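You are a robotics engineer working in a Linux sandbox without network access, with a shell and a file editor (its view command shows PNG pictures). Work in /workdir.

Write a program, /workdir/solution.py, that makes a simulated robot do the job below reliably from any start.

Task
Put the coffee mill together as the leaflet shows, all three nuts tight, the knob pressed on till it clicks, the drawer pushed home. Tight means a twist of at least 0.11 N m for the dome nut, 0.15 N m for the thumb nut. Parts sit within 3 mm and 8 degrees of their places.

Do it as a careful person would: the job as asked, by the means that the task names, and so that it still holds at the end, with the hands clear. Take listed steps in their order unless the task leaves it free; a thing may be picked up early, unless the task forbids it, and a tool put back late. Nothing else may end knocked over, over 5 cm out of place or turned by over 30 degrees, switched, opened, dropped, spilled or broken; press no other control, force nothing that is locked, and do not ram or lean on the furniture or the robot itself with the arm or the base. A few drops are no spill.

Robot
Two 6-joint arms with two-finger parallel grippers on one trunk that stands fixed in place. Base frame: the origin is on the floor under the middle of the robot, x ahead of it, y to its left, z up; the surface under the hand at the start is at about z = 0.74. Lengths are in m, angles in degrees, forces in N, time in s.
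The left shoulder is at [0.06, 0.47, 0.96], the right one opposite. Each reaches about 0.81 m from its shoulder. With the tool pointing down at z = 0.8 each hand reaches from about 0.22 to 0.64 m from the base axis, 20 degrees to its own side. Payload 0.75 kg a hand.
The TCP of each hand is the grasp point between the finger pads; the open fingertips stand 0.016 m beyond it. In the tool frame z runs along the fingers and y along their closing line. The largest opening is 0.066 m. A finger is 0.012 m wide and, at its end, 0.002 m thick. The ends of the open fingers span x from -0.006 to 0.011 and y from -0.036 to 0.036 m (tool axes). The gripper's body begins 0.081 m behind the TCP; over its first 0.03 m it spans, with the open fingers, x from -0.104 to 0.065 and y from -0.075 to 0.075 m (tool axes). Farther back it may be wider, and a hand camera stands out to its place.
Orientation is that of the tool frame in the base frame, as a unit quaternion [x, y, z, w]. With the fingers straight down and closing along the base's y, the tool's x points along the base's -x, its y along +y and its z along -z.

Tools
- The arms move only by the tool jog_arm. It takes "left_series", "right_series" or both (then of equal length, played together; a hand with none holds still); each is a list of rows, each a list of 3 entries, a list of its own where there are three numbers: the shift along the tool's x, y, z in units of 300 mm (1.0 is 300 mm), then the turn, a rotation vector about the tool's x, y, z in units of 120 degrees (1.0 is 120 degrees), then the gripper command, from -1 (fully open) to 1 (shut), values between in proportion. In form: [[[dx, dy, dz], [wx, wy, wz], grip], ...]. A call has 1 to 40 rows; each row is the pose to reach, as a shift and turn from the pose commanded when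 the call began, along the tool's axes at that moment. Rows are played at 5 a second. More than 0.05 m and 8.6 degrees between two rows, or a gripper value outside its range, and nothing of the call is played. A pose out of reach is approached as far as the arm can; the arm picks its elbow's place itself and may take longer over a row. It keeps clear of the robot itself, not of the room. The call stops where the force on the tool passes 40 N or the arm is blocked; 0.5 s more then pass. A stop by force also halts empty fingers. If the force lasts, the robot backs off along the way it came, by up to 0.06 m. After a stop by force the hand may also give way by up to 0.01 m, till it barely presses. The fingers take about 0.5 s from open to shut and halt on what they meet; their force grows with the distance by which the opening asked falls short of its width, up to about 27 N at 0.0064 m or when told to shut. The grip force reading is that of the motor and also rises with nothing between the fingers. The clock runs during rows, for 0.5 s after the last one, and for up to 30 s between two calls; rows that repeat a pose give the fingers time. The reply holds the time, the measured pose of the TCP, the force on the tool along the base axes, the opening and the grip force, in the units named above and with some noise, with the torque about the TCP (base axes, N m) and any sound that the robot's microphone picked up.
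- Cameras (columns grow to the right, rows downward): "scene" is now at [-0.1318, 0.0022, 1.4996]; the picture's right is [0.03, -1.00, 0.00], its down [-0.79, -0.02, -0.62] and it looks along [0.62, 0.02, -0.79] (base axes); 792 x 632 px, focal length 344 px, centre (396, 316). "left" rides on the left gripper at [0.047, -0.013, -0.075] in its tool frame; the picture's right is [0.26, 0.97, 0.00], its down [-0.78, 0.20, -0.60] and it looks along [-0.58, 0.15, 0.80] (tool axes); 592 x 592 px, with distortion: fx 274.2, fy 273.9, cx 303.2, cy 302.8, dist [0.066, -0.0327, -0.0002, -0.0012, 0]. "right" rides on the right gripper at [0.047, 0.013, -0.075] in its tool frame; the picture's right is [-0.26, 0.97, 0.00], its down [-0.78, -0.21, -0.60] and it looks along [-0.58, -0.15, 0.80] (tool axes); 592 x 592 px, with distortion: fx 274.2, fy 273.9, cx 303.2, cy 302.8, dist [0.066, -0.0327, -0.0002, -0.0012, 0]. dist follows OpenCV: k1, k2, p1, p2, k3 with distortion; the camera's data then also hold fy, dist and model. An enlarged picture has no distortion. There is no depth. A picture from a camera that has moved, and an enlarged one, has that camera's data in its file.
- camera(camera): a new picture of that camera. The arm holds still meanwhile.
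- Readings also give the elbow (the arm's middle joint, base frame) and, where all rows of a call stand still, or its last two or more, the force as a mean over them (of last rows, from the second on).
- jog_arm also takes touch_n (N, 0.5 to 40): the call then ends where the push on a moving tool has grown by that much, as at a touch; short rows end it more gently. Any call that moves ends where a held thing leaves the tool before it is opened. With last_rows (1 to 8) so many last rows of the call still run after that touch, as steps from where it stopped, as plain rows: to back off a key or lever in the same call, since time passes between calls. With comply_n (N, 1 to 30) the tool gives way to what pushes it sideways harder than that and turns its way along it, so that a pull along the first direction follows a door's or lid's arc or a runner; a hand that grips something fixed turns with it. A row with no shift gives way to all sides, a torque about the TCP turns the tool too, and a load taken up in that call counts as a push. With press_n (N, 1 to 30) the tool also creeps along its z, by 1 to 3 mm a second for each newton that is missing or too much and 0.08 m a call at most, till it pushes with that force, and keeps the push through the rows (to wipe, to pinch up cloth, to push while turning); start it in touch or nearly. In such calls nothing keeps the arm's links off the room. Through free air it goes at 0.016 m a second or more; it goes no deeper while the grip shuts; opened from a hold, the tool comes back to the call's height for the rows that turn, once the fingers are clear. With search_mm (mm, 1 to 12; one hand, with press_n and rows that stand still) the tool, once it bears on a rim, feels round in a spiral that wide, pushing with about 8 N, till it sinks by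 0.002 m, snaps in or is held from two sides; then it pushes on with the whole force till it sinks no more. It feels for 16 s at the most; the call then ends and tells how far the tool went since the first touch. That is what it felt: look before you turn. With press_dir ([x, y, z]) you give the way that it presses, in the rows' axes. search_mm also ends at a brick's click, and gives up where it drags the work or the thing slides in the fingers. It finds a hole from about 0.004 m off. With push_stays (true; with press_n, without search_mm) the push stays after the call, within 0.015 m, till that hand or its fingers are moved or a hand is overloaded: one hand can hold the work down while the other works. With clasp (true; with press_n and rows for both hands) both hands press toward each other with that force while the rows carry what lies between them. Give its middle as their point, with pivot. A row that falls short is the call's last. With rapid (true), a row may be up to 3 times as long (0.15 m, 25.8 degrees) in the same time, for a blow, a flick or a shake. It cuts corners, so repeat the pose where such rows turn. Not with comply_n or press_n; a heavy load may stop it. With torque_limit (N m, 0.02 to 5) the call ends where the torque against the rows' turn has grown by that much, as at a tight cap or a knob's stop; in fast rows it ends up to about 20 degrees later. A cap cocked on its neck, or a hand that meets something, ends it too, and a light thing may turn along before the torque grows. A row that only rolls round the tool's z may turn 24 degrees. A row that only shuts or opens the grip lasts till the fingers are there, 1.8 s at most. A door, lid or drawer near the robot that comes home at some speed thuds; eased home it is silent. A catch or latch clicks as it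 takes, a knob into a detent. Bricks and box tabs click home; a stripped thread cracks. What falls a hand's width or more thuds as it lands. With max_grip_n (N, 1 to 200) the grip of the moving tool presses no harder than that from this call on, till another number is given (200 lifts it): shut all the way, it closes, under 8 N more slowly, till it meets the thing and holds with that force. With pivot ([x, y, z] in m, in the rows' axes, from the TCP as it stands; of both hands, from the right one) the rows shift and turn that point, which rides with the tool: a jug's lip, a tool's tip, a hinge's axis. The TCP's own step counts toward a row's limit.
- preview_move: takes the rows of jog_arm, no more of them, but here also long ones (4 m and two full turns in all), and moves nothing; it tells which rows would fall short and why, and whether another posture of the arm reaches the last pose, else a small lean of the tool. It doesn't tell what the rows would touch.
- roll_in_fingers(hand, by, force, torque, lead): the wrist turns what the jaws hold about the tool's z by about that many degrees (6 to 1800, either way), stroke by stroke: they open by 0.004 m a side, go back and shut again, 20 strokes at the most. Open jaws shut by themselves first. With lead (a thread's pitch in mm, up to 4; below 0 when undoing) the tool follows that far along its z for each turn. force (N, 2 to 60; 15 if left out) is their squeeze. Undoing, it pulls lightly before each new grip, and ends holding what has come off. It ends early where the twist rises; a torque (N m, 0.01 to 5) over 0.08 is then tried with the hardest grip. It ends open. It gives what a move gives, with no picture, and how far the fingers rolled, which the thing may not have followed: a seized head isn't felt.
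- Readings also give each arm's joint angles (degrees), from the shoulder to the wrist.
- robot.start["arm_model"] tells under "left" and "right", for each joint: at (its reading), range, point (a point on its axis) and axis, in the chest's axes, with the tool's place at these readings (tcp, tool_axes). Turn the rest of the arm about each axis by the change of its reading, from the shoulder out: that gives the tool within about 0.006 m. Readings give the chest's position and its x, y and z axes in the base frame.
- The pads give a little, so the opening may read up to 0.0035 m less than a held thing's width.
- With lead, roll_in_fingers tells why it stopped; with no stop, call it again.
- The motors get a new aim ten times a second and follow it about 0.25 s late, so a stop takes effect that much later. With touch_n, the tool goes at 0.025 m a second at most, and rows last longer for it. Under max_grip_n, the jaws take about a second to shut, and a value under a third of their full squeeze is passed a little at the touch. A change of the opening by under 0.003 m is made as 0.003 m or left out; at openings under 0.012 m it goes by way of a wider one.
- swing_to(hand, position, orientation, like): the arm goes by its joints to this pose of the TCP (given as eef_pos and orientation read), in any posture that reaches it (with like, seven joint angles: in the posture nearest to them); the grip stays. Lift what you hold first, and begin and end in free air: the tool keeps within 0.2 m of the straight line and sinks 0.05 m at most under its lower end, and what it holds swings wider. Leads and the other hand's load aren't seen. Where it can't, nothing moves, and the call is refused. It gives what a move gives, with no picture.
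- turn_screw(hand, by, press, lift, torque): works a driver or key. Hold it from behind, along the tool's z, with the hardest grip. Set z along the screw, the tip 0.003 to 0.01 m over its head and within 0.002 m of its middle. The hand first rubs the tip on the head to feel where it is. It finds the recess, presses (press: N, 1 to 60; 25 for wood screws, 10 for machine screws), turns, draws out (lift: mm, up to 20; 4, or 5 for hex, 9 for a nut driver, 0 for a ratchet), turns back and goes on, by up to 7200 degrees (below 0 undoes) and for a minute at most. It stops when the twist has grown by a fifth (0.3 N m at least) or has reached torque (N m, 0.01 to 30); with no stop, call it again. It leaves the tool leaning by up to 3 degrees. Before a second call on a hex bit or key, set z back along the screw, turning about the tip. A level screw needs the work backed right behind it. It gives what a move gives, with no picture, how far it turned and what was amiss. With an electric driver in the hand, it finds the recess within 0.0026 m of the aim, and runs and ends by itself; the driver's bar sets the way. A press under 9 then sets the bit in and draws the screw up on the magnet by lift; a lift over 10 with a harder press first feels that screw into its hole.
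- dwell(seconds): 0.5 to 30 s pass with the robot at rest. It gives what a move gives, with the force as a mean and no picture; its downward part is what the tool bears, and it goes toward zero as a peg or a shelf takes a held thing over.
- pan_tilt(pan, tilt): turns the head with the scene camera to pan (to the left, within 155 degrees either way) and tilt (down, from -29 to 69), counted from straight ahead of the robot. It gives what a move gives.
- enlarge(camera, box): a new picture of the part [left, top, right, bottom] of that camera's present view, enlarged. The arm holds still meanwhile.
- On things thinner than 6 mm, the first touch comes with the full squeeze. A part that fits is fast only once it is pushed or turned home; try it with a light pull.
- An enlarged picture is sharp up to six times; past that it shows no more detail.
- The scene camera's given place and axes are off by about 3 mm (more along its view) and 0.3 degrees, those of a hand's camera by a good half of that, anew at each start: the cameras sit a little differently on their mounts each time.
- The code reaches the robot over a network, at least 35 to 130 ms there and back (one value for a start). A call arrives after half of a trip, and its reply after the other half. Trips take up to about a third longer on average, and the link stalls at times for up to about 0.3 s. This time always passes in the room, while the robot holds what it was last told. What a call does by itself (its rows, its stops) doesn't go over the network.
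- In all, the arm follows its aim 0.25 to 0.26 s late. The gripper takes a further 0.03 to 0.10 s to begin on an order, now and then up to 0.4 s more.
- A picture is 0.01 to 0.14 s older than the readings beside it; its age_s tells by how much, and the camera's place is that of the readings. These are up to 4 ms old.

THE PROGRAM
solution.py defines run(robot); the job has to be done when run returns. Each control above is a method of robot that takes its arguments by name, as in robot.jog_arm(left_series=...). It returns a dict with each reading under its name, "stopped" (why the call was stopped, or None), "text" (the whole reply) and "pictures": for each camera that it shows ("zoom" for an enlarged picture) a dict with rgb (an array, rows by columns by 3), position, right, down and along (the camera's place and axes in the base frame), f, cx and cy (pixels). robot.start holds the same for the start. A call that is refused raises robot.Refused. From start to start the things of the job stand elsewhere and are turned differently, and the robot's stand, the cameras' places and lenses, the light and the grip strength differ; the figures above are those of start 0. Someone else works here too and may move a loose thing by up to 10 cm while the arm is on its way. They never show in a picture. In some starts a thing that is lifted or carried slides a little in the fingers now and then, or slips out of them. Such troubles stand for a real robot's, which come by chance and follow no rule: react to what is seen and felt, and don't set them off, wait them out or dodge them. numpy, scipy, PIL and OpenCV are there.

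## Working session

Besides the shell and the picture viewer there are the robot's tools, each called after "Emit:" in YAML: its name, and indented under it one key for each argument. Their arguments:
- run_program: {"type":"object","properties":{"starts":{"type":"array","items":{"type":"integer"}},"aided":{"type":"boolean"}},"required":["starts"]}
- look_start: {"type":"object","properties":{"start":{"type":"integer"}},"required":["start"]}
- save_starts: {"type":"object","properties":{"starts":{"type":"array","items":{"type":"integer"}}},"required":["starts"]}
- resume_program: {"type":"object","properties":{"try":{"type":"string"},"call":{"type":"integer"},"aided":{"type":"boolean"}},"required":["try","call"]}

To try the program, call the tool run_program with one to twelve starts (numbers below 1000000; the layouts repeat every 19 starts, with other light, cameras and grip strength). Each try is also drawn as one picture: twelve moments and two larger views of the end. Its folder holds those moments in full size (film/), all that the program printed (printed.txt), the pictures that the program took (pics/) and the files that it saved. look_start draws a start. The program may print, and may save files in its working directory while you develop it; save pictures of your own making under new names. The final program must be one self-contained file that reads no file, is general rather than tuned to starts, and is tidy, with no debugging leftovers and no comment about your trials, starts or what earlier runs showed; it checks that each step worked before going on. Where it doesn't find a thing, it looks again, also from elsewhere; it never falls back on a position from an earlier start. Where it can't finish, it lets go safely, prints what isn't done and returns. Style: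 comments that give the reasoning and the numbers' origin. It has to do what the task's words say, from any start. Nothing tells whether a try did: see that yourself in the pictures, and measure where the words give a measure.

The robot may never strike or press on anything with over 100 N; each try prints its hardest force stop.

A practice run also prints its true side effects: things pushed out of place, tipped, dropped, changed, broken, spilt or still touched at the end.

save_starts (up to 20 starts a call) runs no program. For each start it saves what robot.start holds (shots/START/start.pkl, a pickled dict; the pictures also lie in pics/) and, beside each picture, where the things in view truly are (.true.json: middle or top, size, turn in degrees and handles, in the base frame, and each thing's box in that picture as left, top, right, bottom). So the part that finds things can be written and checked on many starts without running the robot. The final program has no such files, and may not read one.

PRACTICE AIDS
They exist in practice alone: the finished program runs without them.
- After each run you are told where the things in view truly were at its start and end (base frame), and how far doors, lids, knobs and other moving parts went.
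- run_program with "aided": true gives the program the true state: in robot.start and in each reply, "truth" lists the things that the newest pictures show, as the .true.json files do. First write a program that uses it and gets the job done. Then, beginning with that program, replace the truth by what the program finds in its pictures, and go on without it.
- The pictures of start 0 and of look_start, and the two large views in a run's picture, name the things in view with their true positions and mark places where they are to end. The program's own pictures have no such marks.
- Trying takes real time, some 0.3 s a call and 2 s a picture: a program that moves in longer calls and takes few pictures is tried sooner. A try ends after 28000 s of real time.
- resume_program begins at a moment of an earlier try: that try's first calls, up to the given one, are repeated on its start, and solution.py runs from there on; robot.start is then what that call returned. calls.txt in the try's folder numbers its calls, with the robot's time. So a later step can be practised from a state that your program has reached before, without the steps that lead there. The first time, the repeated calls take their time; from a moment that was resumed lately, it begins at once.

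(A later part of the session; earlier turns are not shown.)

```bash
cd /workdir && cat src/f_bench.py
```

```text
# ---------------------------------------------------------------- what the robot knows

class Thing:
    """A thing on the table, in a hand or in the mill. local is its pose in its parent's frame."""

    def __init__(self, kind, local=None):
        self.kind, self.local, self.parent = kind, local, None

    @property
    def pose(self):
        return self.local if self.parent is None else self.parent.pose @ self.local

    @property
    def piece(self):
        return self.kind.shape, self.pose

    @property
    def corners(self):
        return carry(self.pose, self.kind.shape.corners)

    def attach(self, parent):
        self.local = self.pose if parent is None else inv(parent.pose) @ self.pose
        self.parent = parent

    def rides_on(self, other):
        return self is other or self.parent is other or isinstance(self.parent, Thing) and self.parent.rides_on(other)


class Doubt:
    """How far a thing may be from where it is believed: shifts in mm and turns in degrees about
    the pivot, all in its parent's frame."""

    def __init__(self, thing, shifts, turns, pivot=None):
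        self.thing, self.pivot = thing, pivot
        six = np.r_[np.ones(3) * shifts * MM, np.ones(3) * turns * DEG]
        self.axes, self.spread = np.eye(6)[six > 0], six[six > 0]

    def local(self, x):
        return nudged(self.thing.local, x @ self.axes, self.pivot)


class Bench:
    """The things and the arms: measures them, and moves the arms clear of them."""

    # The robot's own platform overhangs the table, and a wall stands close on its right.
    PLATFORM_X, PLATFORM_Z, WALL_Y = 0.185, 0.83, -0.6

    def __init__(self, robot):
        self.robot = robot
        self.arms = [Arm(robot, side) for side in ("left", "right")]
        self.things = []
        self.scene_error = np.eye(4)  # takes the scene camera's places to the hands'
        self.facing = 0.0  # the evidence that the drawer's opening is on the side where it is believed to be

    def the(self, kind):
        return next(thing for thing in self.things if thing.kind is kind)

    def tell(self, reply):
        for arm in self.arms:
            arm.note(reply)

    @property
    def placed(self):
        return [thing for thing in self.things if thing.local is not None]

    def other(self, arm):
        return self.arms[arm is self.arms[0]]

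    # -------- measuring

    def snap(self, arm, points=None):
        """A picture by the hand camera, enlarged round the points if there are any."""
        if points is None:
            picture = Picture(self.robot.camera(camera=arm.side)["pictures"][arm.side])
        else:
            pixels = arm.lens.pixels(carry(inv(arm.pose @ arm.mount), points))
            # Enlarging by more than six shows no more detail.
            size = int(np.clip(np.ptp(pixels, axis=0).max() + 16, arm.lens.size[0] / 6, arm.lens.size[0]))
            corner = np.clip((pixels.min(0) + pixels.max(0) - size) / 2, 0, arm.lens.size - size).astype(int)
            box = [*corner.tolist(), *(corner + size).tolist()]
            picture = Picture(self.robot.enlarge(camera=arm.side, box=box)["pictures"]["zoom"])
        arm.settle(picture.given @ inv(arm.given_mount))
        other = self.other(arm)
        picture.pose, picture.fingers = arm.pose @ arm.mount, arm.pieces(arm.pose, arm.gap)[:2] + other.pieces(other.pose, other.gap)
        return picture

    def measure(self, pictures, doubts):
        """Fit the doubted things, with all that rides on them, to the pictures. Tells for each of them
        what share of its edges was found."""
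        ends = np.cumsum([len(doubt.spread) for doubt in doubts])
        slots = {doubt.thing: (doubt, slice(end - len(doubt.spread), end)) for doubt, end in zip(doubts, ends)}
        spread = np.concatenate([doubt.spread for doubt in doubts])

        def where(thing, x):
            local = slots[thing][0].local(x[slots[thing][1]]) if thing in slots else thing.local
            return local if thing.parent is None else where(thing.parent, x) @ local

        def share(own):
            return np.average([sight.support for sight in own], weights=[len(sight.points) + 1e-6 for sight in own])

        sights = {thing: [] for thing in self.placed if any(thing.rides_on(root) for root in slots)}
        for picture in pictures:
            back = inv(picture.pose)
            places = {thing: lambda x, thing=thing, back=back: back @ where(thing, x) for thing in self.placed}
            hands = [(shape, lambda x, at=back @ at: at, 0.3 * MM) for shape, at in picture.fingers]
            for thing, own in sights.items():
                screens = [(t.kind.shape, place, 0.4 * MM) for t, place in places.items() if t is not thing]
                view = picture.coarse(thing.pose[:3, 3], thing.kind.shape.rough)
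                own.append(Sight(view, thing.kind.shape, places[thing], screens + hands))
        x = np.zeros(len(spread))
        for root, (_, slot) in slots.items():
            riders = [sight for thing, own in sights.items() if thing.rides_on(root) for sight in own]
            x = search(riders, x, np.diag(spread)[slot])
        x, _ = refine(sum(sights.values(), []), x, spread)
        self.fitted(pictures, sights, x, slots)  # dev
        for thing, (doubt, slot) in slots.items():
            thing.local = doubt.local(x[slot])
        found, case = {thing: share(own) for thing, own in sights.items()}, self.the(CASE)
        if case in found:
            if found[case] > 0.6:
                self.see_opening(pictures[0])
            # From some sides the case shows few clear edges, so what is in it speaks for it too.
            found[case] = max(found[case], share([s for thing, own in sights.items() if thing.rides_on(case) for s in own]) - 0.1)
        return found

    def sight(self, picture, shape, at, but=(), solid=True):
        """The edges that a shape at a pose would show past the hands and all things but some."""
        back = inv(picture.pose)
        screens = [(other, lambda x, there=back @ there: there, -0.5 * MM) for other, there in self.obstacles(*but) + picture.fingers]
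        sight = Sight(picture, shape, lambda x: back @ at, screens, solid)
        sight.sample(NONE)
        return sight

    def shown(self, picture, shape, at, *but):
        """The share of a shape's edges in a picture that nothing else hides."""
        bare, screened = Sight(picture, shape, lambda x: inv(picture.pose) @ at), self.sight(picture, shape, at, but)
        for sight in (bare, screened):
            sight.sample(NONE, 10 ** 4)
        return len(screened.points) / (len(bare.points) + 1)

    def see_opening(self, picture):
        """The case's two long walls differ only by the opening. Weigh what the picture shows of them."""
        for sign, turn in ((1, 0), (-1, np.pi)):
            sight = self.sight(picture, OPENING, self.the(CASE).pose @ spin(z=turn), solid=False)
            self.facing += sign * len(sight.points) * (sight.likeness(NONE, 2)[0] - 0.35)
            if len(sight.points): print('  opening', sign, len(sight.points), sight.likeness(NONE, 2)[0].round(2), round(self.facing))  # dev

    def face_case(self):
        """Turn the case's frame about if the opening has shown up on the other side."""
        case = self.the(CASE)
        if self.facing < 0:
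            self.facing, case.local = -self.facing, case.local @ spin(z=np.pi)
            for thing in self.things:
                if thing.parent is case:
                    thing.local = spin(z=np.pi) @ thing.local

    def evidence(self, picture, shape, places, but):
        """How much a picture speaks for a shape at each of the poses; 0 where it would be hidden."""
        sights = [self.sight(picture, shape, at, [but]) for at in places]
        moves = np.array(list(product((-3, 0, 3), repeat=2)))
        return np.array([len(sight.points) * (sight.likeness(NONE, 2, moves).max() - 0.3) for sight in sights])

    # -------- keeping clear

    def obstacles(self, *but):
        return [thing.piece for thing in self.placed if not any(thing.rides_on(other) for other in but)]

    def clearance(self, arm, q, gap, obstacles, enough):
        """Room round an arm with its load: to the table, and to everything else."""
        pieces = arm.body(q, gap)
        pieces += [(thing.kind.shape, arm.links.forward(q) @ thing.local) for thing in self.things if thing.parent is arm]
        x, y, z = np.vstack([carry(at, shape.corners) for shape, at in pieces]).T
        room = min(np.maximum(x - self.PLATFORM_X, z - self.PLATFORM_Z).min(), y.min() - self.WALL_Y, enough)
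        return z.min() - TABLE, gap_between(pieces, obstacles, room)

    def travel(self, arm, tool, alone=True):
        """Take an arm to a tool pose by its joints, raised as far as it takes to pass over everything.
        It always ends by lowering, which leaves the shoulder ready for a descent."""
        other = self.other(arm)
        if alone:
            self.park(other)
        first, last = arm.posture, arm.reach(tool)
        obstacles = self.obstacles(arm) + other.body(other.posture, other.gap)

        def room(q):
            return min(self.clearance(arm, q, max(arm.gap, arm.opening), obstacles, 0.03))

        def leg(a, b, wanted):
            """The postures between a and b, 3 degrees apart in the main joints, if they all have that room."""
            path = np.linspace(a, b, int(np.abs((b - a) * [1, 1, 1, 0.5, 0.5, 0.25]).max() / DEG / 3) + 2)
            return list(path) if all(room(q) > wanted for q in path[1:]) else None

        def lifts(q, wanted, least):
            """Ways up from a posture: straight where the arm reaches that, and by the shoulder alone."""
            tops = [(rise, top) for rise in (0, 0.03, 0.07, 0.12, 0.18)[least:] for top in (
                arm.links.inverse(shift(z=rise) @ arm.links.forward(q)), q + arm.SHOULDER * rise / 0.42)[:1 + (rise > 0)]]
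            ways = [(rise, leg(q, top, wanted)) for rise, top in tops if arm.links.margin(top - arm.zero) > 0 or not rise]
            return [(rise, way) for rise, way in ways if way]

        # On the way across, the arm may be up to 20 mm off its path.
        ends = room(first) - 0.004, room(last) - 0.004
        for wanted in (0.025, 0.012, min(0.006, *ends)):
            ways = product(lifts(first, min(wanted, ends[0]), 0), lifts(last, min(wanted, ends[1]), 1))
            for (_, up), (_, down) in sorted(ways, key=lambda way: (way[0][0] + way[1][0]) * (1 if wanted > 0.01 else -1)):
                across = leg(up[-1], down[-1], wanted)
                if across:
                    return arm.follow(up[1:] + across[1:-1] + down[::-1])
        raise Trouble(f"no free way for the {arm.side} arm")

    def retreat(self, arm, least=0.02):
        """Go straight up till the hand and its load are well clear of everything."""
        obstacles = self.obstacles(arm)
        for height in np.arange(least, 0.17, 0.01):
            q = arm.links.inverse(shift(z=height) @ arm.pose)
            if np.isnan(q).any() or min(self.clearance(arm, q, arm.OPEN, obstacles, 0.02)) >= 0.02:
                break
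        arm.rise(height)

    @staticmethod
    def withdraw(arm):
        """Draw the fingers back along their length."""
        arm.line(arm.pose @ shift(z=-0.05), 0.06)

    @staticmethod
    def parking(arm):
        """High up beside the work, where the hand hides nothing from the scene camera."""
        return standing(0.4, 0.43 * np.sign(arm.links.shoulder[1]), TABLE + 0.31) @ spin(y=np.pi)

    def parked(self, arm):
        return norm(offset(arm.pose, self.parking(arm)) * [1, 1, 1, 0.1, 0.1, 0.1]) < 0.05

    def park(self, arm):
        if not self.parked(arm):
            self.travel(arm, self.parking(arm), alone=False)

    def viewpoint(self, arm, point, distance, turn=0.0, tilt=20 * DEG):
        """A tool pose that points at point from a distance, or a little more if there is no room, with
        its azimuth about turn off the line from the shoulder and about that tilt. None if there is none."""
        way = point - arm.links.shoulder
        wishes = sorted(product(np.arange(-90, 91, 15) * DEG, np.arange(-20, 61, 10) * DEG),
                        key=lambda w: 0.5 * (w[0] - turn) ** 2 + (w[1] - tilt) ** 2)
        obstacles = self.obstacles(arm)
        for more, (azimuth, lean) in product((0, 0.03, 0.06), wishes):
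            tool = standing(*point, np.arctan2(way[1], way[0]) + azimuth) @ spin(y=np.pi - lean) @ shift(z=-distance - more)
            if arm.strain(tool) < 2.5 and min(self.clearance(arm, arm.reach(tool), arm.OPEN, obstacles, 0.04)) > 0.03:
                return tool
        return None

    # -------- calibration

    def calibrate(self):
        """The joints read up to a few degrees wrong, by the same amount throughout. Each hand looks at
        the case from three sides; the offsets are those that make all views agree that it stands
        level on the table, near where the scene camera saw it."""
        case = self.the(CASE)
        seen, views = case.local, []
        for arm in self.arms:
            count = 0
            for turn, tilt in ((0, 25), (45, 15), (-45, 30), (0, 10), (20, 40)):
                tool = self.viewpoint(arm, carry(case.local, [0, 0, 0.08]), 0.15, turn * DEG, tilt * DEG)
                if count == 3 or tool is None:
                    break
                self.travel(arm, tool)
                picture, before = self.snap(arm), case.local
                wrist = carry(arm.pose, [0, 0, -arm.links.hand])
                doubt = Doubt(case, 4, 1.0, carry(before, [0, 0, 0.08])) if count else Doubt(case, 6, 3, wrist)
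                support = self.measure([picture], [doubt])[case]
                found, case.local = inv(arm.pose) @ case.local, before
                if support > 0.6:
                    count += 1
                    views.append((arm, arm.read, arm.joints, found))
                    case.local = self.solve_offsets(views, seen)
            if count < 2:
                raise Trouble(f"the {arm.side} camera does not make out the case")
        self.scene_error = shift(*offset(seen, case.local)[:2])
        for thing in self.placed:
            if thing is not case:
                thing.local = self.scene_error @ thing.local

    def solve_offsets(self, views, seen):
        def case_at(x):
            return nudged(seen, np.r_[x[12:14], 0, 0, 0, x[14]])

        def errors(x):
            zeros = dict(zip(self.arms, x[:12].reshape(2, 6)))
            misses = [offset(case_at(x), arm.corrected(read, joints, zeros[arm]) @ found)
                      for arm, read, joints, found in views]
            # A view is good to about 1 mm and 0.35 degrees.
            return np.r_[x / spread, np.ravel(np.array(misses) / ([MM] * 3 + [0.35 * DEG] * 3))]

        spread = np.r_[np.tile([0.5, 0.5, 0.5, 3, 3, 3], 2) * DEG, 7 * MM, 7 * MM, DEG]
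        result = least_squares(errors, np.zeros(15), x_scale=spread, loss="soft_l1", f_scale=2)
        print('calib', (result.x[:12] / DEG).round(2), (result.x[12:14] / MM).round(1), result.fun[15:].reshape(-1, 6)[-1].round(1))  # dev
        for arm, zero in zip(self.arms, result.x[:12].reshape(2, 6)):
            arm.zero = zero
            arm.settle(arm.read)
        return case_at(result.x)
```

```bash
cd /workdir && cat src/h_hands.py; cat dev/hooks.py dev/t_cap.py dev/sv.py dev/st.py
```

```text
# ---------------------------------------------------------------- picking and putting

HOVER = 0.045  # a descent this long lets the arm settle on its line, and the camera sees past the part
# Where a thing is to go: to any of the goals, by a descent from height. The hand also has to be free
# with the thing moved as in "also", and of the pieces in "shun". grips and arms narrow the choice.
Target = namedtuple("Target", "goals height also grips arms shun", defaults=(HOVER, (), None, None, ()))
Plan = namedtuple("Plan", "arm grip goal cost")


class Hands:
    """Chooses how to hold a thing, picks it up and puts it down."""

    def __init__(self, bench, survey):
        self.bench, self.survey = bench, survey

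    @staticmethod
    def effort(arm, tools, height):
        """Strain at the tool poses and above them, and a charge for tilting the hand."""
        strain = np.maximum(arm.strain(tools), arm.strain(shift(z=height) @ tools))
        lowest = (tools[..., 2, :3] @ HAND.corners.T).min(-1) + tools[..., 2, 3]
        return np.where(lowest > TABLE, strain + ((np.pi - lean_of(tools)) / (40 * DEG)) ** 2, np.inf)

    def room(self, arm, tool, width, height, obstacles, least=1.5 * MM):
        """The wider of two openings with which the hand can come down on a tool pose, else None."""
        for spare in (16 * MM, 8 * MM)[width == CASE.grips[0].width:]:
            gap = min(width + spare, arm.OPEN)
            rooms = (self.bench.clearance(arm, arm.links.inverse(shift(z=z) @ tool), gap, obstacles, 0.01)
                     for z in np.r_[0, 0.008, np.arange(0.02, height, 0.02), height])
            if all(table > least - MM and rest > least for table, rest in rooms):
                return gap
        return None

    def plan(self, thing, start, target, limit=np.inf, alone=False):
        """The easiest way to take a thing from start to a target in one grip, or None. With start None
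        the thing is held already. With alone, the other things do not count."""
        kind, goals, arms = thing.kind, np.array(target.goals), target.arms or self.bench.arms
        options = target.grips or kind.grips_at(start)
        tools, moves = np.array([grip.tool for grip in options]), [np.eye(4), *target.also]
        costs = np.array([np.mean([self.effort(arm, goals[:, None] @ move @ tools, target.height) for move in moves], 0)
                          + (0 if start is None else self.effort(arm, start @ tools, HOVER)) for arm in arms])
        others, known = [] if alone else self.bench.obstacles(thing, *self.bench.arms), {}

        def free(arm, place, grip, height, shun=()):
            tool = place @ grip.tool
            key = (arm, *tool.round(4).flat)
            if key not in known:
                itself = [] if start is None else [(kind.shape, place)]
                known[key] = self.room(arm, tool, grip.width, height, [*others, *itself, *shun]) is not None
            return known[key]

        for index in np.argsort(costs, axis=None)[:np.count_nonzero(costs < limit)]:
            a, n, g = np.unravel_index(index, costs.shape)
            arm, grip = arms[a], options[g]
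            if (start is None or free(arm, start, grip, HOVER)) and all(
                    free(arm, goals[n] @ move, grip, target.height, target.shun) for move in moves):
                return Plan(arm, grip, goals[n], costs[a, n, g])
        return None

    # -------- taking and letting go

    def close_look(self, arm, thing, shifts, rivals=()):
        """Measure a loose thing in this arm's own frame. rivals are other poses that it may have."""
        def doubt():
            if kind is CASE:
                return Doubt(thing, shifts * 0.8, (0.6, 0.6, 1.5))
            turning = kind.period or not upright(thing.pose)
            return Doubt(thing, (shifts, shifts, 1.5), (0.5, 0.5, shifts if turning else 0), thing.corners.mean(0))

        kind, guesses, fits = thing.kind, [thing.local, *rivals], []
        points = np.vstack([carry(shift(*side) @ guess, kind.shape.corners) for guess in guesses
                            for side in product((-2 * shifts * MM, 2 * shifts * MM), repeat=2)])
        picture = self.bench.snap(arm, None if kind is CASE else points)
        for thing.local in guesses:
            support = self.bench.measure([picture], [doubt()])[thing]
            # The few edges of a guess that is mostly hidden prove little.
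            fits.append((support * min(self.bench.shown(picture, kind.shape, thing.pose, thing) / 0.4, 1), thing.local))
        support, thing.local = max(fits, key=lambda fit: fit[0])
        if support < 0.5:
            thing.local = guesses[0]
            self.survey.refuted.append((kind, guesses[0]))
            raise Trouble(f"the {kind.name} is not where it was seen")

    def pick(self, thing, plan):
        """Close the jaws on a thing. It is looked at again on the way down, as it may have been moved."""
        arm, grip = plan.arm, plan.grip
        arm.opening = arm.OPEN
        for _ in range(3):
            aimed = thing.pose @ grip.tool
            self.bench.travel(arm, shift(z=HOVER) @ aimed)
            self.close_look(arm, thing, 5, self.survey.perches(thing))
            change = offset(aimed, thing.pose @ grip.tool)
            if norm(change[:2]) < 8 * MM and norm(change[3:]) < 10 * DEG:
                break
        arm.reach(thing.pose @ grip.tool)
        opening = self.room(arm, thing.pose @ grip.tool, grip.width, HOVER, self.bench.obstacles(), least=-2 * MM)
        if opening is None:
            raise Trouble(f"there is no room for the fingers round the {thing.kind.name}")
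        arm.opening = opening
        arm.creep(shift(z=18 * MM) @ thing.pose @ grip.tool, fine=0, pace=4 * MM)
        self.close_look(arm, thing, 2)
        tool = thing.pose @ grip.tool
        if arm.creep(tool, fine=np.inf, pace=3 * MM) > 5 * MM:
            raise Trouble(f"the fingers met something above the {thing.kind.name}")
        print('pick', thing.kind.name, arm.side, 'miss', ((inv(tool) @ arm.pose)[:3, 3] / MM).round(1), (rotvec(inv(tool) @ arm.pose) / DEG).round(1))  # dev
        arm.set_opening(0.0)
        print('gap', arm.gap, grip.width)  # dev
        # The pads give, so the opening reads up to 3.5 mm less than the width.
        if not -5 * MM < arm.gap - grip.width < 2.5 * MM:
            raise Trouble(f"the jaws missed the {thing.kind.name}")
        thing.attach(arm)
        if thing.kind is not CASE:
            # The jaws have drawn the part into their middle.
            thing.local = shift(y=-carry(thing.local @ grip.tool, PAD)[1]) @ thing.local

    def lift(self, thing, plan):
        self.pick(thing, plan)
        self.bench.retreat(plan.arm, HOVER)
        if not self.see_held(thing):
            raise Trouble(f"the {thing.kind.name} has slipped in the fingers")

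    @staticmethod
    def held_doubt(thing, scale=1.0):
        """A held thing can slide along the pads and swing about the closing line."""
        return Doubt(thing, np.array([2, 0.5, 2]) * scale, np.array([1.5, 4, 4 if thing.kind.period else 1]) * scale, PAD)

    def see_held(self, thing):
        """Measure how a thing sits in the fingers. Tells whether it could be made out."""
        arm, before, fits = thing.parent, thing.local, []
        if arm.gap < 3 * MM:
            raise Trouble(f"the {thing.kind.name} has slipped out of the fingers")
        # If it is not as it was taken, it may have slid, or swung about the closing line.
        swung = [nudged(before, np.array([0, 0, 0, 0, angle * DEG, 0]), PAD) for angle in range(-80, 81, 20)]
        for guesses, scale, enough in (([before], 1, 0.7), ([before], 3, 0.6), (swung, 3, 0.45)):
            picture = self.bench.snap(arm, np.vstack([carry(arm.pose @ guess, thing.kind.shape.corners) for guess in guesses]))
            for thing.local in guesses:
                fits.append((self.bench.measure([picture], [self.held_doubt(thing, scale)])[thing] - 0.05 * (guesses is swung), thing.local))
            support, thing.local = max(fits, key=lambda fit: fit[0])
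            if support > enough:
                return True
        thing.local = before
        return False

    def let_go(self, arm, *but):
        """Open as wide as there is room for, because the arm swings by 4 mm as it starts upward."""
        others = self.bench.obstacles(*but)
        arm.set_opening(arm.gap + next((spare for spare in (24 * MM, 16 * MM) if self.bench.clearance(
            arm, arm.posture, arm.gap + spare, others, 0.01)[1] > 3 * MM), 10 * MM))
        self.bench.retreat(arm, HOVER)
        arm.opening = arm.OPEN

    def release(self, thing, parent=None):
        arm = thing.parent
        arm.hold()
        thing.attach(parent)
        self.let_go(arm, thing)

    # -------- moving things about the table

    def free_spots(self, thing, rest, keep_out=(), margin=0.03):
        """For each place on the table that is free by a margin, the poses that a thing can have there in that rest.
        Places near to it, to the mill and to the robot come first."""
        shape = thing.kind.shape
        rest = shift(*-carry(rest, shape.middle)[:2], TABLE) @ rest
        turned = np.array(twins(np.eye(4), 0)) @ rest
        outlines = np.array([carry(spot, shape.skin[::3])[:, :2] for spot in turned])
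        others = self.bench.obstacles(thing) + list(keep_out)
        taken = KDTree(np.vstack([carry(at, other.skin)[:, :2] for other, at in others]))
        ends = thing.pose[:2, 3], self.bench.the(CASE).pose[:2, 3]
        places = product(np.arange(0.26, 0.6, 0.03), np.arange(-0.45, 0.46, 0.03))
        for x, y in sorted(places, key=lambda p: norm(p - ends[0]) + norm(p - ends[1]) + 2 * abs(p[0] - 0.33)):
            free = self.survey.on_table(outlines + (x, y), 0.025).all(1)
            free &= np.isinf(taken.query(outlines + (x, y), distance_upper_bound=margin)[0]).all(1)
            spots = list(shift(x, y) @ turned[free])
            if spots and gap_between([(shape, spots[0])], others, 0.02) >= 0.02:
                yield spots

    @staticmethod
    def rest_of(thing):
        return min(thing.kind.rests, key=lambda rest: abs(lean_of(rest) - lean_of(thing.pose)))

    def set_down(self, thing, goal):
        """Lower a held thing till the table bears it, and let go."""
        arm = thing.parent
        self.bench.travel(arm, shift(z=HOVER) @ goal @ inv(thing.local))
        self.see_held(thing)
        left = arm.creep(shift(z=-3 * MM) @ goal @ inv(thing.local), thing.local[:3, 3], fine=10 * MM, pace=2.5 * MM)
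        print('down', left / MM)  # dev
        self.release(thing)
        thing.local = shift(z=TABLE - carry(goal, thing.kind.shape.corners)[:, 2].min()) @ goal

    def set_aside(self, thing, keep_out=(), shun=()):
        """Take a loose thing to a free spot, off the pieces in keep_out, where the hand has room even
        with the pieces in shun."""
        for limit in (6, np.inf):
            for spots in self.free_spots(thing, self.rest_of(thing), keep_out):
                plan = self.plan(thing, thing.pose, Target(spots, shun=shun), limit)
                if plan is not None:
                    self.lift(thing, plan)
                    return self.set_down(thing, plan.goal)
        raise Trouble(f"there is no free spot for the {thing.kind.name}")

    def put_back(self, thing):
        """Set a held thing down on the table: if possible well clear of everything and the right way up,
        at worst as it hangs in the fingers."""
        arm, grips = thing.parent, [Grip(inv(thing.local), thing.parent.gap)]
        for limit, margin, rest in product((6, np.inf), (0.07, 0.03), [*thing.kind.rests, pose(thing.pose)]):
            # If it has slid, the fingertips may reach the table before it does.
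            lowest = min(carry(rest @ at, shape.corners)[:, 2].min() for shape, at in [
                (thing.kind.shape, np.eye(4)), *arm.pieces(grips[0].tool, arm.OPEN)[:2]])
            for spots in self.free_spots(thing, shift(z=2 * MM - lowest) @ rest, margin=margin):
                plan = self.plan(thing, None, Target(spots, grips=grips, arms=[arm]), limit)
                if plan is not None:
                    return self.set_down(thing, plan.goal)
        raise Trouble(f"there is no free spot for the {thing.kind.name}")

    def fetch(self, thing, target):
        """Lift a thing with a grip that suits the target. While there is none, it is first set down
        where another grip or the other hand can take it."""
        if thing.local is None:
            raise Trouble(f"the {thing.kind.name} is not to be seen")
        for _ in range(4):
            plan = self.plan(thing, thing.pose, target)
            # Setting down and picking up again is reckoned as an effort of 2.
            step = self.relay(thing, target, plan.cost - 2 if plan else np.inf) if plan is None or plan.cost > 4.5 else None
            if step is None and plan is None:
                break
            if step is None:
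                print('plan', thing.kind.name, plan.arm.side, round(plan.cost, 2), 'tilt', round(180 - lean_of(thing.pose @ plan.grip.tool) / DEG), round(180 - lean_of(plan.grip.tool) / DEG))  # dev
                self.lift(thing, plan)
                return plan
            print('relay', thing.kind.name, step.arm.side, step.goal[:3, 3] / MM, round(lean_of(step.goal) / DEG), round(step.cost, 1))  # dev
            self.lift(thing, step)
            self.set_down(thing, step.goal)
        self.survey.refuted.append((thing.kind, thing.pose))
        raise Trouble(f"no hand can take the {thing.kind.name} to its place")

    def estimator(self, thing, target):
        """A function that tells for many poses at once the least effort between each and the target.
        Whether the hand has room is checked at the target only."""
        plans = [self.plan(thing, None, target._replace(grips=[grip], arms=[arm]), 10)
                 for arm, grip in product(self.bench.arms, target.grips)]
        return lambda poses: np.min([np.full(len(poses), np.inf)] + [
            plan.cost + self.effort(plan.arm, poses @ plan.grip.tool, HOVER) for plan in plans if plan], 0)

    def relay(self, thing, target, limit):
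        """A plan to the spot by way of which the target is reached with the least effort, if that is under
        limit. Where there is no such spot, the thing is taken to where it is easy to handle."""
        kind, choices = thing.kind, []
        if lean_of(thing.pose) > 150 * DEG:
            # A thing on its head is tipped onto its side, about the line that suits a hand best.
            leaning = [grip for grip in kind.lying_grips if abs(lean_of(grip.tool) - 40 * DEG) < DEG]
            plan = self.plan(thing, None, Target(twins(thing.pose, kind.period), grips=leaning))
            thing.local = plan.goal if plan else thing.local
        there = self.estimator(thing, Target([thing.pose], grips=kind.grips_at(thing.pose)))
        for rest in (rest for rest in kind.rests if lean_of(rest) < lean_of(thing.pose) + 30 * DEG):
            spots = np.array(sum(self.free_spots(thing, rest), []))
            onward = self.estimator(thing, target._replace(grips=target.grips or kind.grips_at(rest)))(spots)
            handy = np.linalg.norm(np.abs(spots[:, :2, 3]) - (0.35, 0.25), axis=1)
            choices += zip(there(spots), onward, handy, spots)
        best = None
        for first, second, _, spot in sorted(choices, key=lambda choice: choice[0] + choice[1])[:600:3]:
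            if first + second >= limit:
                break
            plan = self.plan(thing, thing.pose, Target([spot]), limit - second)
            onward = plan and self.plan(thing, spot, target, limit - plan.cost)
            if onward:
                best, limit = plan, plan.cost + onward.cost - 0.5
        if limit == np.inf:
            spots = [choice[3] for choice in sorted(choices, key=lambda choice: choice[0] + 30 * choice[2])[:100]]
            return self.plan(thing, thing.pose, Target(spots))
        return best


# ================================================================ development hooks
import pickle, time, io, base64, zlib, traceback
np.set_printoptions(precision=3, suppress=True, linewidth=220)
KINDS = {k.name: k for k in list(globals().values()) if isinstance(k, Kind)}
TRUE_NAMES = {'mill case': CASE, 'cone burr': CONE, 'ring burr': RING, 'bean hopper': HOPPER, 'thumb nut': THUMB_NUT, 'shaft bush': BUSH,
              'burr spring': SPRING, 'thrust collar': COLLAR, 'mill crank': CRANK, 'dome nut': DOME_NUT, 'crank knob': KNOB,
              'grounds drawer': DRAWER, 'parts block': BLOCK, 'coffee mill leaflet': LEAFLET}


class Spy:
    """Counts calls and keeps the last truth."""
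    def __init__(self, robot, calls=0):
        self.r, self.start, self.Refused, self.calls, self.t, self.pics = robot, robot.start, robot.Refused, calls, 0, 0
        self.truth = robot.start.get('truth') or []; self.all = list(self.truth)

    def __getattr__(self, name):
        def call(**kw):
            r = getattr(self.r, name)(**kw)
            self.calls += 1
            self.pics += len(r.get('pictures') or {})
            self.t = r.get('t', self.t)
            if r.get('pictures'): self.truth = r.get('truth') or []; self.all += self.truth
            extra = [l for l in r['text'].split('\n') if name not in ('camera', 'enlarge') and not any(l.startswith(k) for k in ('t:', 'left_', 'right_', 'chest', 'head pan', 'left joints', 'right joints', 'truth'))]
            if extra or r['stopped']: print(f'   [{self.calls} {name}]', r['stopped'], ' | '.join(extra)[:400])
            return r
        return call


def true_pose(t):
    k = TRUE_NAMES[t['name']]
    W = standing(*t['centre'][:2], t['foot_top_z'][0], t['yaw'] * DEG)
    if t['tilt'] > 45:
        return standing(*t['centre'], t['yaw'] * DEG + np.pi) @ spin(y=t['tilt'] * DEG) @ shift(*-k.shape.middle)
    return W @ shift(*(-k.shape.middle * [1, 1, 0]))


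COUNT = [0]
def fitted(self, pictures, sights, x, slots):
    COUNT[0] += 1
    ims = []
    for p in pictures:
        im = p.rgb.copy()
        for own in sights.values():
            for s in own:
                if s.picture is p and len(s.points):
                    for u in np.rint(p.pixels(carry(s.place(x), s.points))).astype(int):
                        im[max(u[1], 0):u[1] + 2, max(u[0], 0):u[0] + 2] = (0, 255, 0)
        ims.append(im)
    names = '+'.join(t.kind.name.split()[0] for t in slots)
    h = max(i.shape[0] for i in ims)
    cv2.imwrite(f'ov{COUNT[0]:03d}_{names}.jpg', np.hstack([np.pad(i, ((0, h - i.shape[0]), (0, 0), (0, 0))) for i in ims])[..., ::-1], [1, 85])
    with open(f'fit{COUNT[0]:03d}.pkl', 'wb') as f:
        pickle.dump(dict(pics=self.robot.pics, cams=[(p.pose, p.given, p.f, p.centre) for p in pictures], fingers=[[at for _, at in p.fingers] for p in pictures], arms=[(a.side, a.pose, a.gap) for a in self.arms],
                         things=[(t.kind.name, t.local, self.things.index(t.parent) if t.parent in self.things else getattr(t.parent, 'side', None)) for t in self.things],
                         doubts=[(self.things.index(t), d.axes, d.spread, d.pivot, x[sl]) for t, (d, sl) in slots.items()], truth=self.robot.truth), f)
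    print(f' fit {COUNT[0]} call {self.robot.calls} t {self.robot.t}:', '; '.join(
        f'{t.kind.name} {(x[sl] @ d.axes)[:3] / MM} {(x[sl] @ d.axes)[3:] / DEG}'.replace('  ', ' ') for t, (d, sl) in
        [(t, (d, sl)) for t, (d, sl) in slots.items()]), '|', ' '.join(f'{t.kind.name.split()[0]}:' + '/'.join(f'{s.support:.2f}({len(s.points)})' for s in own) for t, own in sights.items()))
Bench.fitted = fitted
np.set_printoptions(precision=1, suppress=True, linewidth=220)


class _P(pickle.Pickler):
    def persistent_id(self, o):
        if isinstance(o, Spy): return 'robot'
        if isinstance(o, Kind): return 'kind:' + o.name
        if isinstance(o, Picture): return 'pic:' + repr((o.f, o.centre.tolist(), o.size.tolist()))
    def reducer_override(self, o):
        if type(o).__name__ in ('Arm', 'Linkage', 'Thing', 'Bench', 'Hands', 'Job', 'Survey', 'WorkSpot', 'Mill', 'Nuts', 'Seat'):
            return (getattr, (Make(), 'x')) if False else (dict, (), None, None, iter([('__cls__', type(o).__name__), *o.__dict__.items()]))
        return NotImplemented


def dump_state(obj, name):
    with open(name, 'wb') as f: _P(f).dump((obj, obj.bench.robot.calls, COUNT[0]))


def load_state(blob, robot):
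    class U(pickle.Unpickler):
        def persistent_load(self, i):
            if i == 'robot': return robot
            if i.startswith('kind:'): return KINDS[i[5:]]
            f, c, s = eval(i[4:]); p = Picture.__new__(Picture); p.f, p.centre, p.size = f, np.array(c), np.array(s); return p
    raw, robot.calls, COUNT[0] = U(io.BytesIO(zlib.decompress(base64.b64decode(blob)))).load()
    memo = {}
    def build(o):
        if id(o) in memo: return memo[id(o)]
        if isinstance(o, dict) and '__cls__' in o:
            cls = globals()[o['__cls__']]; n = memo[id(o)] = cls.__new__(cls)
            n.__dict__.update({k: build(v) for k, v in o.items() if k != '__cls__'}); return n
        if type(o) is list: n = memo[id(o)] = []; n += [build(v) for v in o]; return n
        if type(o) is dict: return {k: build(v) for k, v in o.items()}
        return o
    return build(raw)


def truth_things(bench, noise=2 * MM):
    rng = np.random.default_rng(1)
    for t in bench.robot.all:
        if t['name'] in TRUE_NAMES and t['centre'][0] < 1:
            k, W = TRUE_NAMES[t['name']], true_pose(t)
            if not any(o.kind is k and norm(o.pose[:3, 3] - W[:3, 3]) < .02 for o in bench.things):
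                bench.things.append(Thing(k, shift(*(rng.normal(size=2) * noise), 0) @ W))
    print([(t.kind.name) for t in bench.things])


JOB = []
def checkpoint(self, name):
    job = JOB[0]
    for a in job.bench.arms: a.heard = ''
    dump_state(job, f'state_{name}.pkl'); print(f'=== {name} at call', job.bench.robot.calls, 't', job.bench.robot.t, 'cpu', round(time.process_time()))
Mill.checkpoint = checkpoint


def rated(self, score, kind, place, thing):
    if thing and score > .25: print('  rated', kind.name, round(score, 2), place[:2, 3] / MM, round(lean_of(place) / DEG), round(yaw_of(place) / DEG))
Survey.rated = rated


def compare(self, thing):
    T = [t for t in self.bench.robot.truth if t['centre'][0] < 1]
    cases = [t for t in T if TRUE_NAMES.get(t['name']) is CASE]
    own = [t for t in T if TRUE_NAMES.get(t['name']) is thing.kind]
    if cases and own:
        C = true_pose(cases[0]); mine = inv(self.case.pose) @ thing.pose
        if abs(wrap(yaw_of(C) - yaw_of(self.case.pose))) > 1.5: C = C @ spin(z=np.pi)
        t = min(own, key=lambda t: norm(offset(inv(C) @ true_pose(t), mine)[:3])); L = inv(C) @ true_pose(t)
        print('  TRUE', thing.kind.name, L[:3, 3] / MM, 'yaw', round(yaw_of(L) / DEG), 'tilt', t['tilt'], '| mine', mine[:3, 3] / MM, round(yaw_of(mine) / DEG), '| case', C[:2, 3] / MM, round(yaw_of(C) / DEG, 1))
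Mill.compare = compare

import builtins
LOG = []
def print(*a, **k):
    if not LOG: LOG.append(open('log.txt', 'w') if not globals().get('OFFLINE') else OFFLINE)
    builtins.print(*a, **k, file=LOG[0], flush=True)
    if a and isinstance(a[0], str) and a[0].startswith(('Trouble', 'Not done', 'The mill')): builtins.print(*a, **k)


def run(robot):
    spy = Spy(robot)
    try:
        if 'BLOB' in globals():
            JOB.append(load_state(BLOB, spy)); JOB[0].bench.tell(robot.start) if 'left_eef_pos' in robot.start else None
        else:
            JOB.append(Job(spy))
        if 'LAST' in globals():
            steps = JOB[0].steps()[:LAST]; JOB[0].steps = lambda: steps
        JOB[0].run(globals().get('FIRST', 0))
    except Exception:
        print(traceback.format_exc()); builtins.print(traceback.format_exc()[-900:])
    builtins.print('calls', spy.calls, 't', spy.t, 'pics', spy.pics, 'cpu', round(time.process_time()))

_jog = Arm.jog
def _capped(self, *a, **k):
    if self.robot.t > 2700: builtins.print('time cap'); raise SystemExit
    return _jog(self, *a, **k)
Arm.jog = _capped
Job.TRIES = 4
"""offline survey data"""
import sys,json,glob,os
sys.path.insert(0,'/workdir/dev')
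from rf import *
RUNS=sorted(glob.glob('/workdir/runs/03[34]_start*'))
def data(path):
    d=json.load(open(path)); d['rgb']=np.array(Image.open(path[:-5]+'.png').convert('RGB')); return d
def truths(run):
    n=int(run.split('start')[1])%19; T={}
    for f in glob.glob(f'/workdir/shots/{n}/pics/*.true.json')+glob.glob(run+'/pics/*.true.json'):
        for t in json.load(open(f))['things']:
            if t['name'] in TRUE_NAMES and t['centre'][0]<1: T[(t['name'],*t['centre'])]=t
    return [Thing(TRUE_NAMES[t['name']],true_pose(t)) for t in T.values()]
def mosaic(run):
    whole=data(sorted(glob.glob(run+'/pics/*scene.json'))[1]); tiles=[data(f) for f in sorted(glob.glob(run+'/pics/*zoom.json'))]
    out=[]
    for t in tiles:
        x,y=int(round(whole['cx']-t['cx']/4)),int(round(whole['cy']-t['cy']/4))
        small=cv2.resize(t['rgb'],None,fx=.25,fy=.25,interpolation=cv2.INTER_AREA).astype(float); ref=whole['rgb'][y:y+158,x:x+198]
        gain=np.median(((ref+1.)/(small+1)).reshape(-1,3)[small.mean(2).ravel()>=np.median(small.mean(2))],0)
        out.append(np.clip(t['rgb']*gain,0,255).astype(np.uint8))
    n=len(out)//2
    return Picture({**tiles[0],'rgb':np.vstack([np.hstack(out[:n]),np.hstack(out[n:])])})
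"""offline job from a state pkl + the things of a fit pkl:  from st import *; job=state('040_start18','s07',99)"""
import sys; sys.argv=sys.argv[:1]+[a for a in sys.argv[1:] if a=='-v']
src=open('/workdir/dev/p1.py').read().split("if __name__")[0]; exec(src)
OUT=[]
def state(run,name,fit=None):
    r=Fake(0); job=load_state(base64.b64encode(zlib.compress(open(f'/workdir/runs/{run}/state_{name}.pkl','rb').read())),r); r.bench=b=job.bench
    job.survey.eye=np.array(r.start['pictures']['scene']['position']); job.mill=Mill(job.hands); job.nuts=Nuts(job.mill)
    if fit:
        d=pickle.load(open(f'/workdir/runs/{run}/fit{fit:03d}.pkl','rb')); old=b.things; b.things=[]
        for k,l,p in d['things']: t=next(t for t in old if t.kind.name==k and t not in b.things); t.local=l; b.things.append(t)
        for t,(_,_,p) in zip(b.things,d['things']): t.parent=None if p is None else b.things[p] if isinstance(p,int) else b.arms[p=='right']
        for i,axes,spread,pivot,x in d['doubts']: b.things[i].local=nudged(b.things[i].local,x@axes,pivot)
        for a,(s,P,g) in zip(b.arms,d['arms']):
            q=a.links.inverse(P); a.joints=q-a.zero; a.settle(a.links.forward(a.joints)); a.command=a.read.copy(); a.gap=g
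            if any(t.parent is a for t in b.things): r.width[s]=g; r.open[s]=a.opening=0
    return job
```

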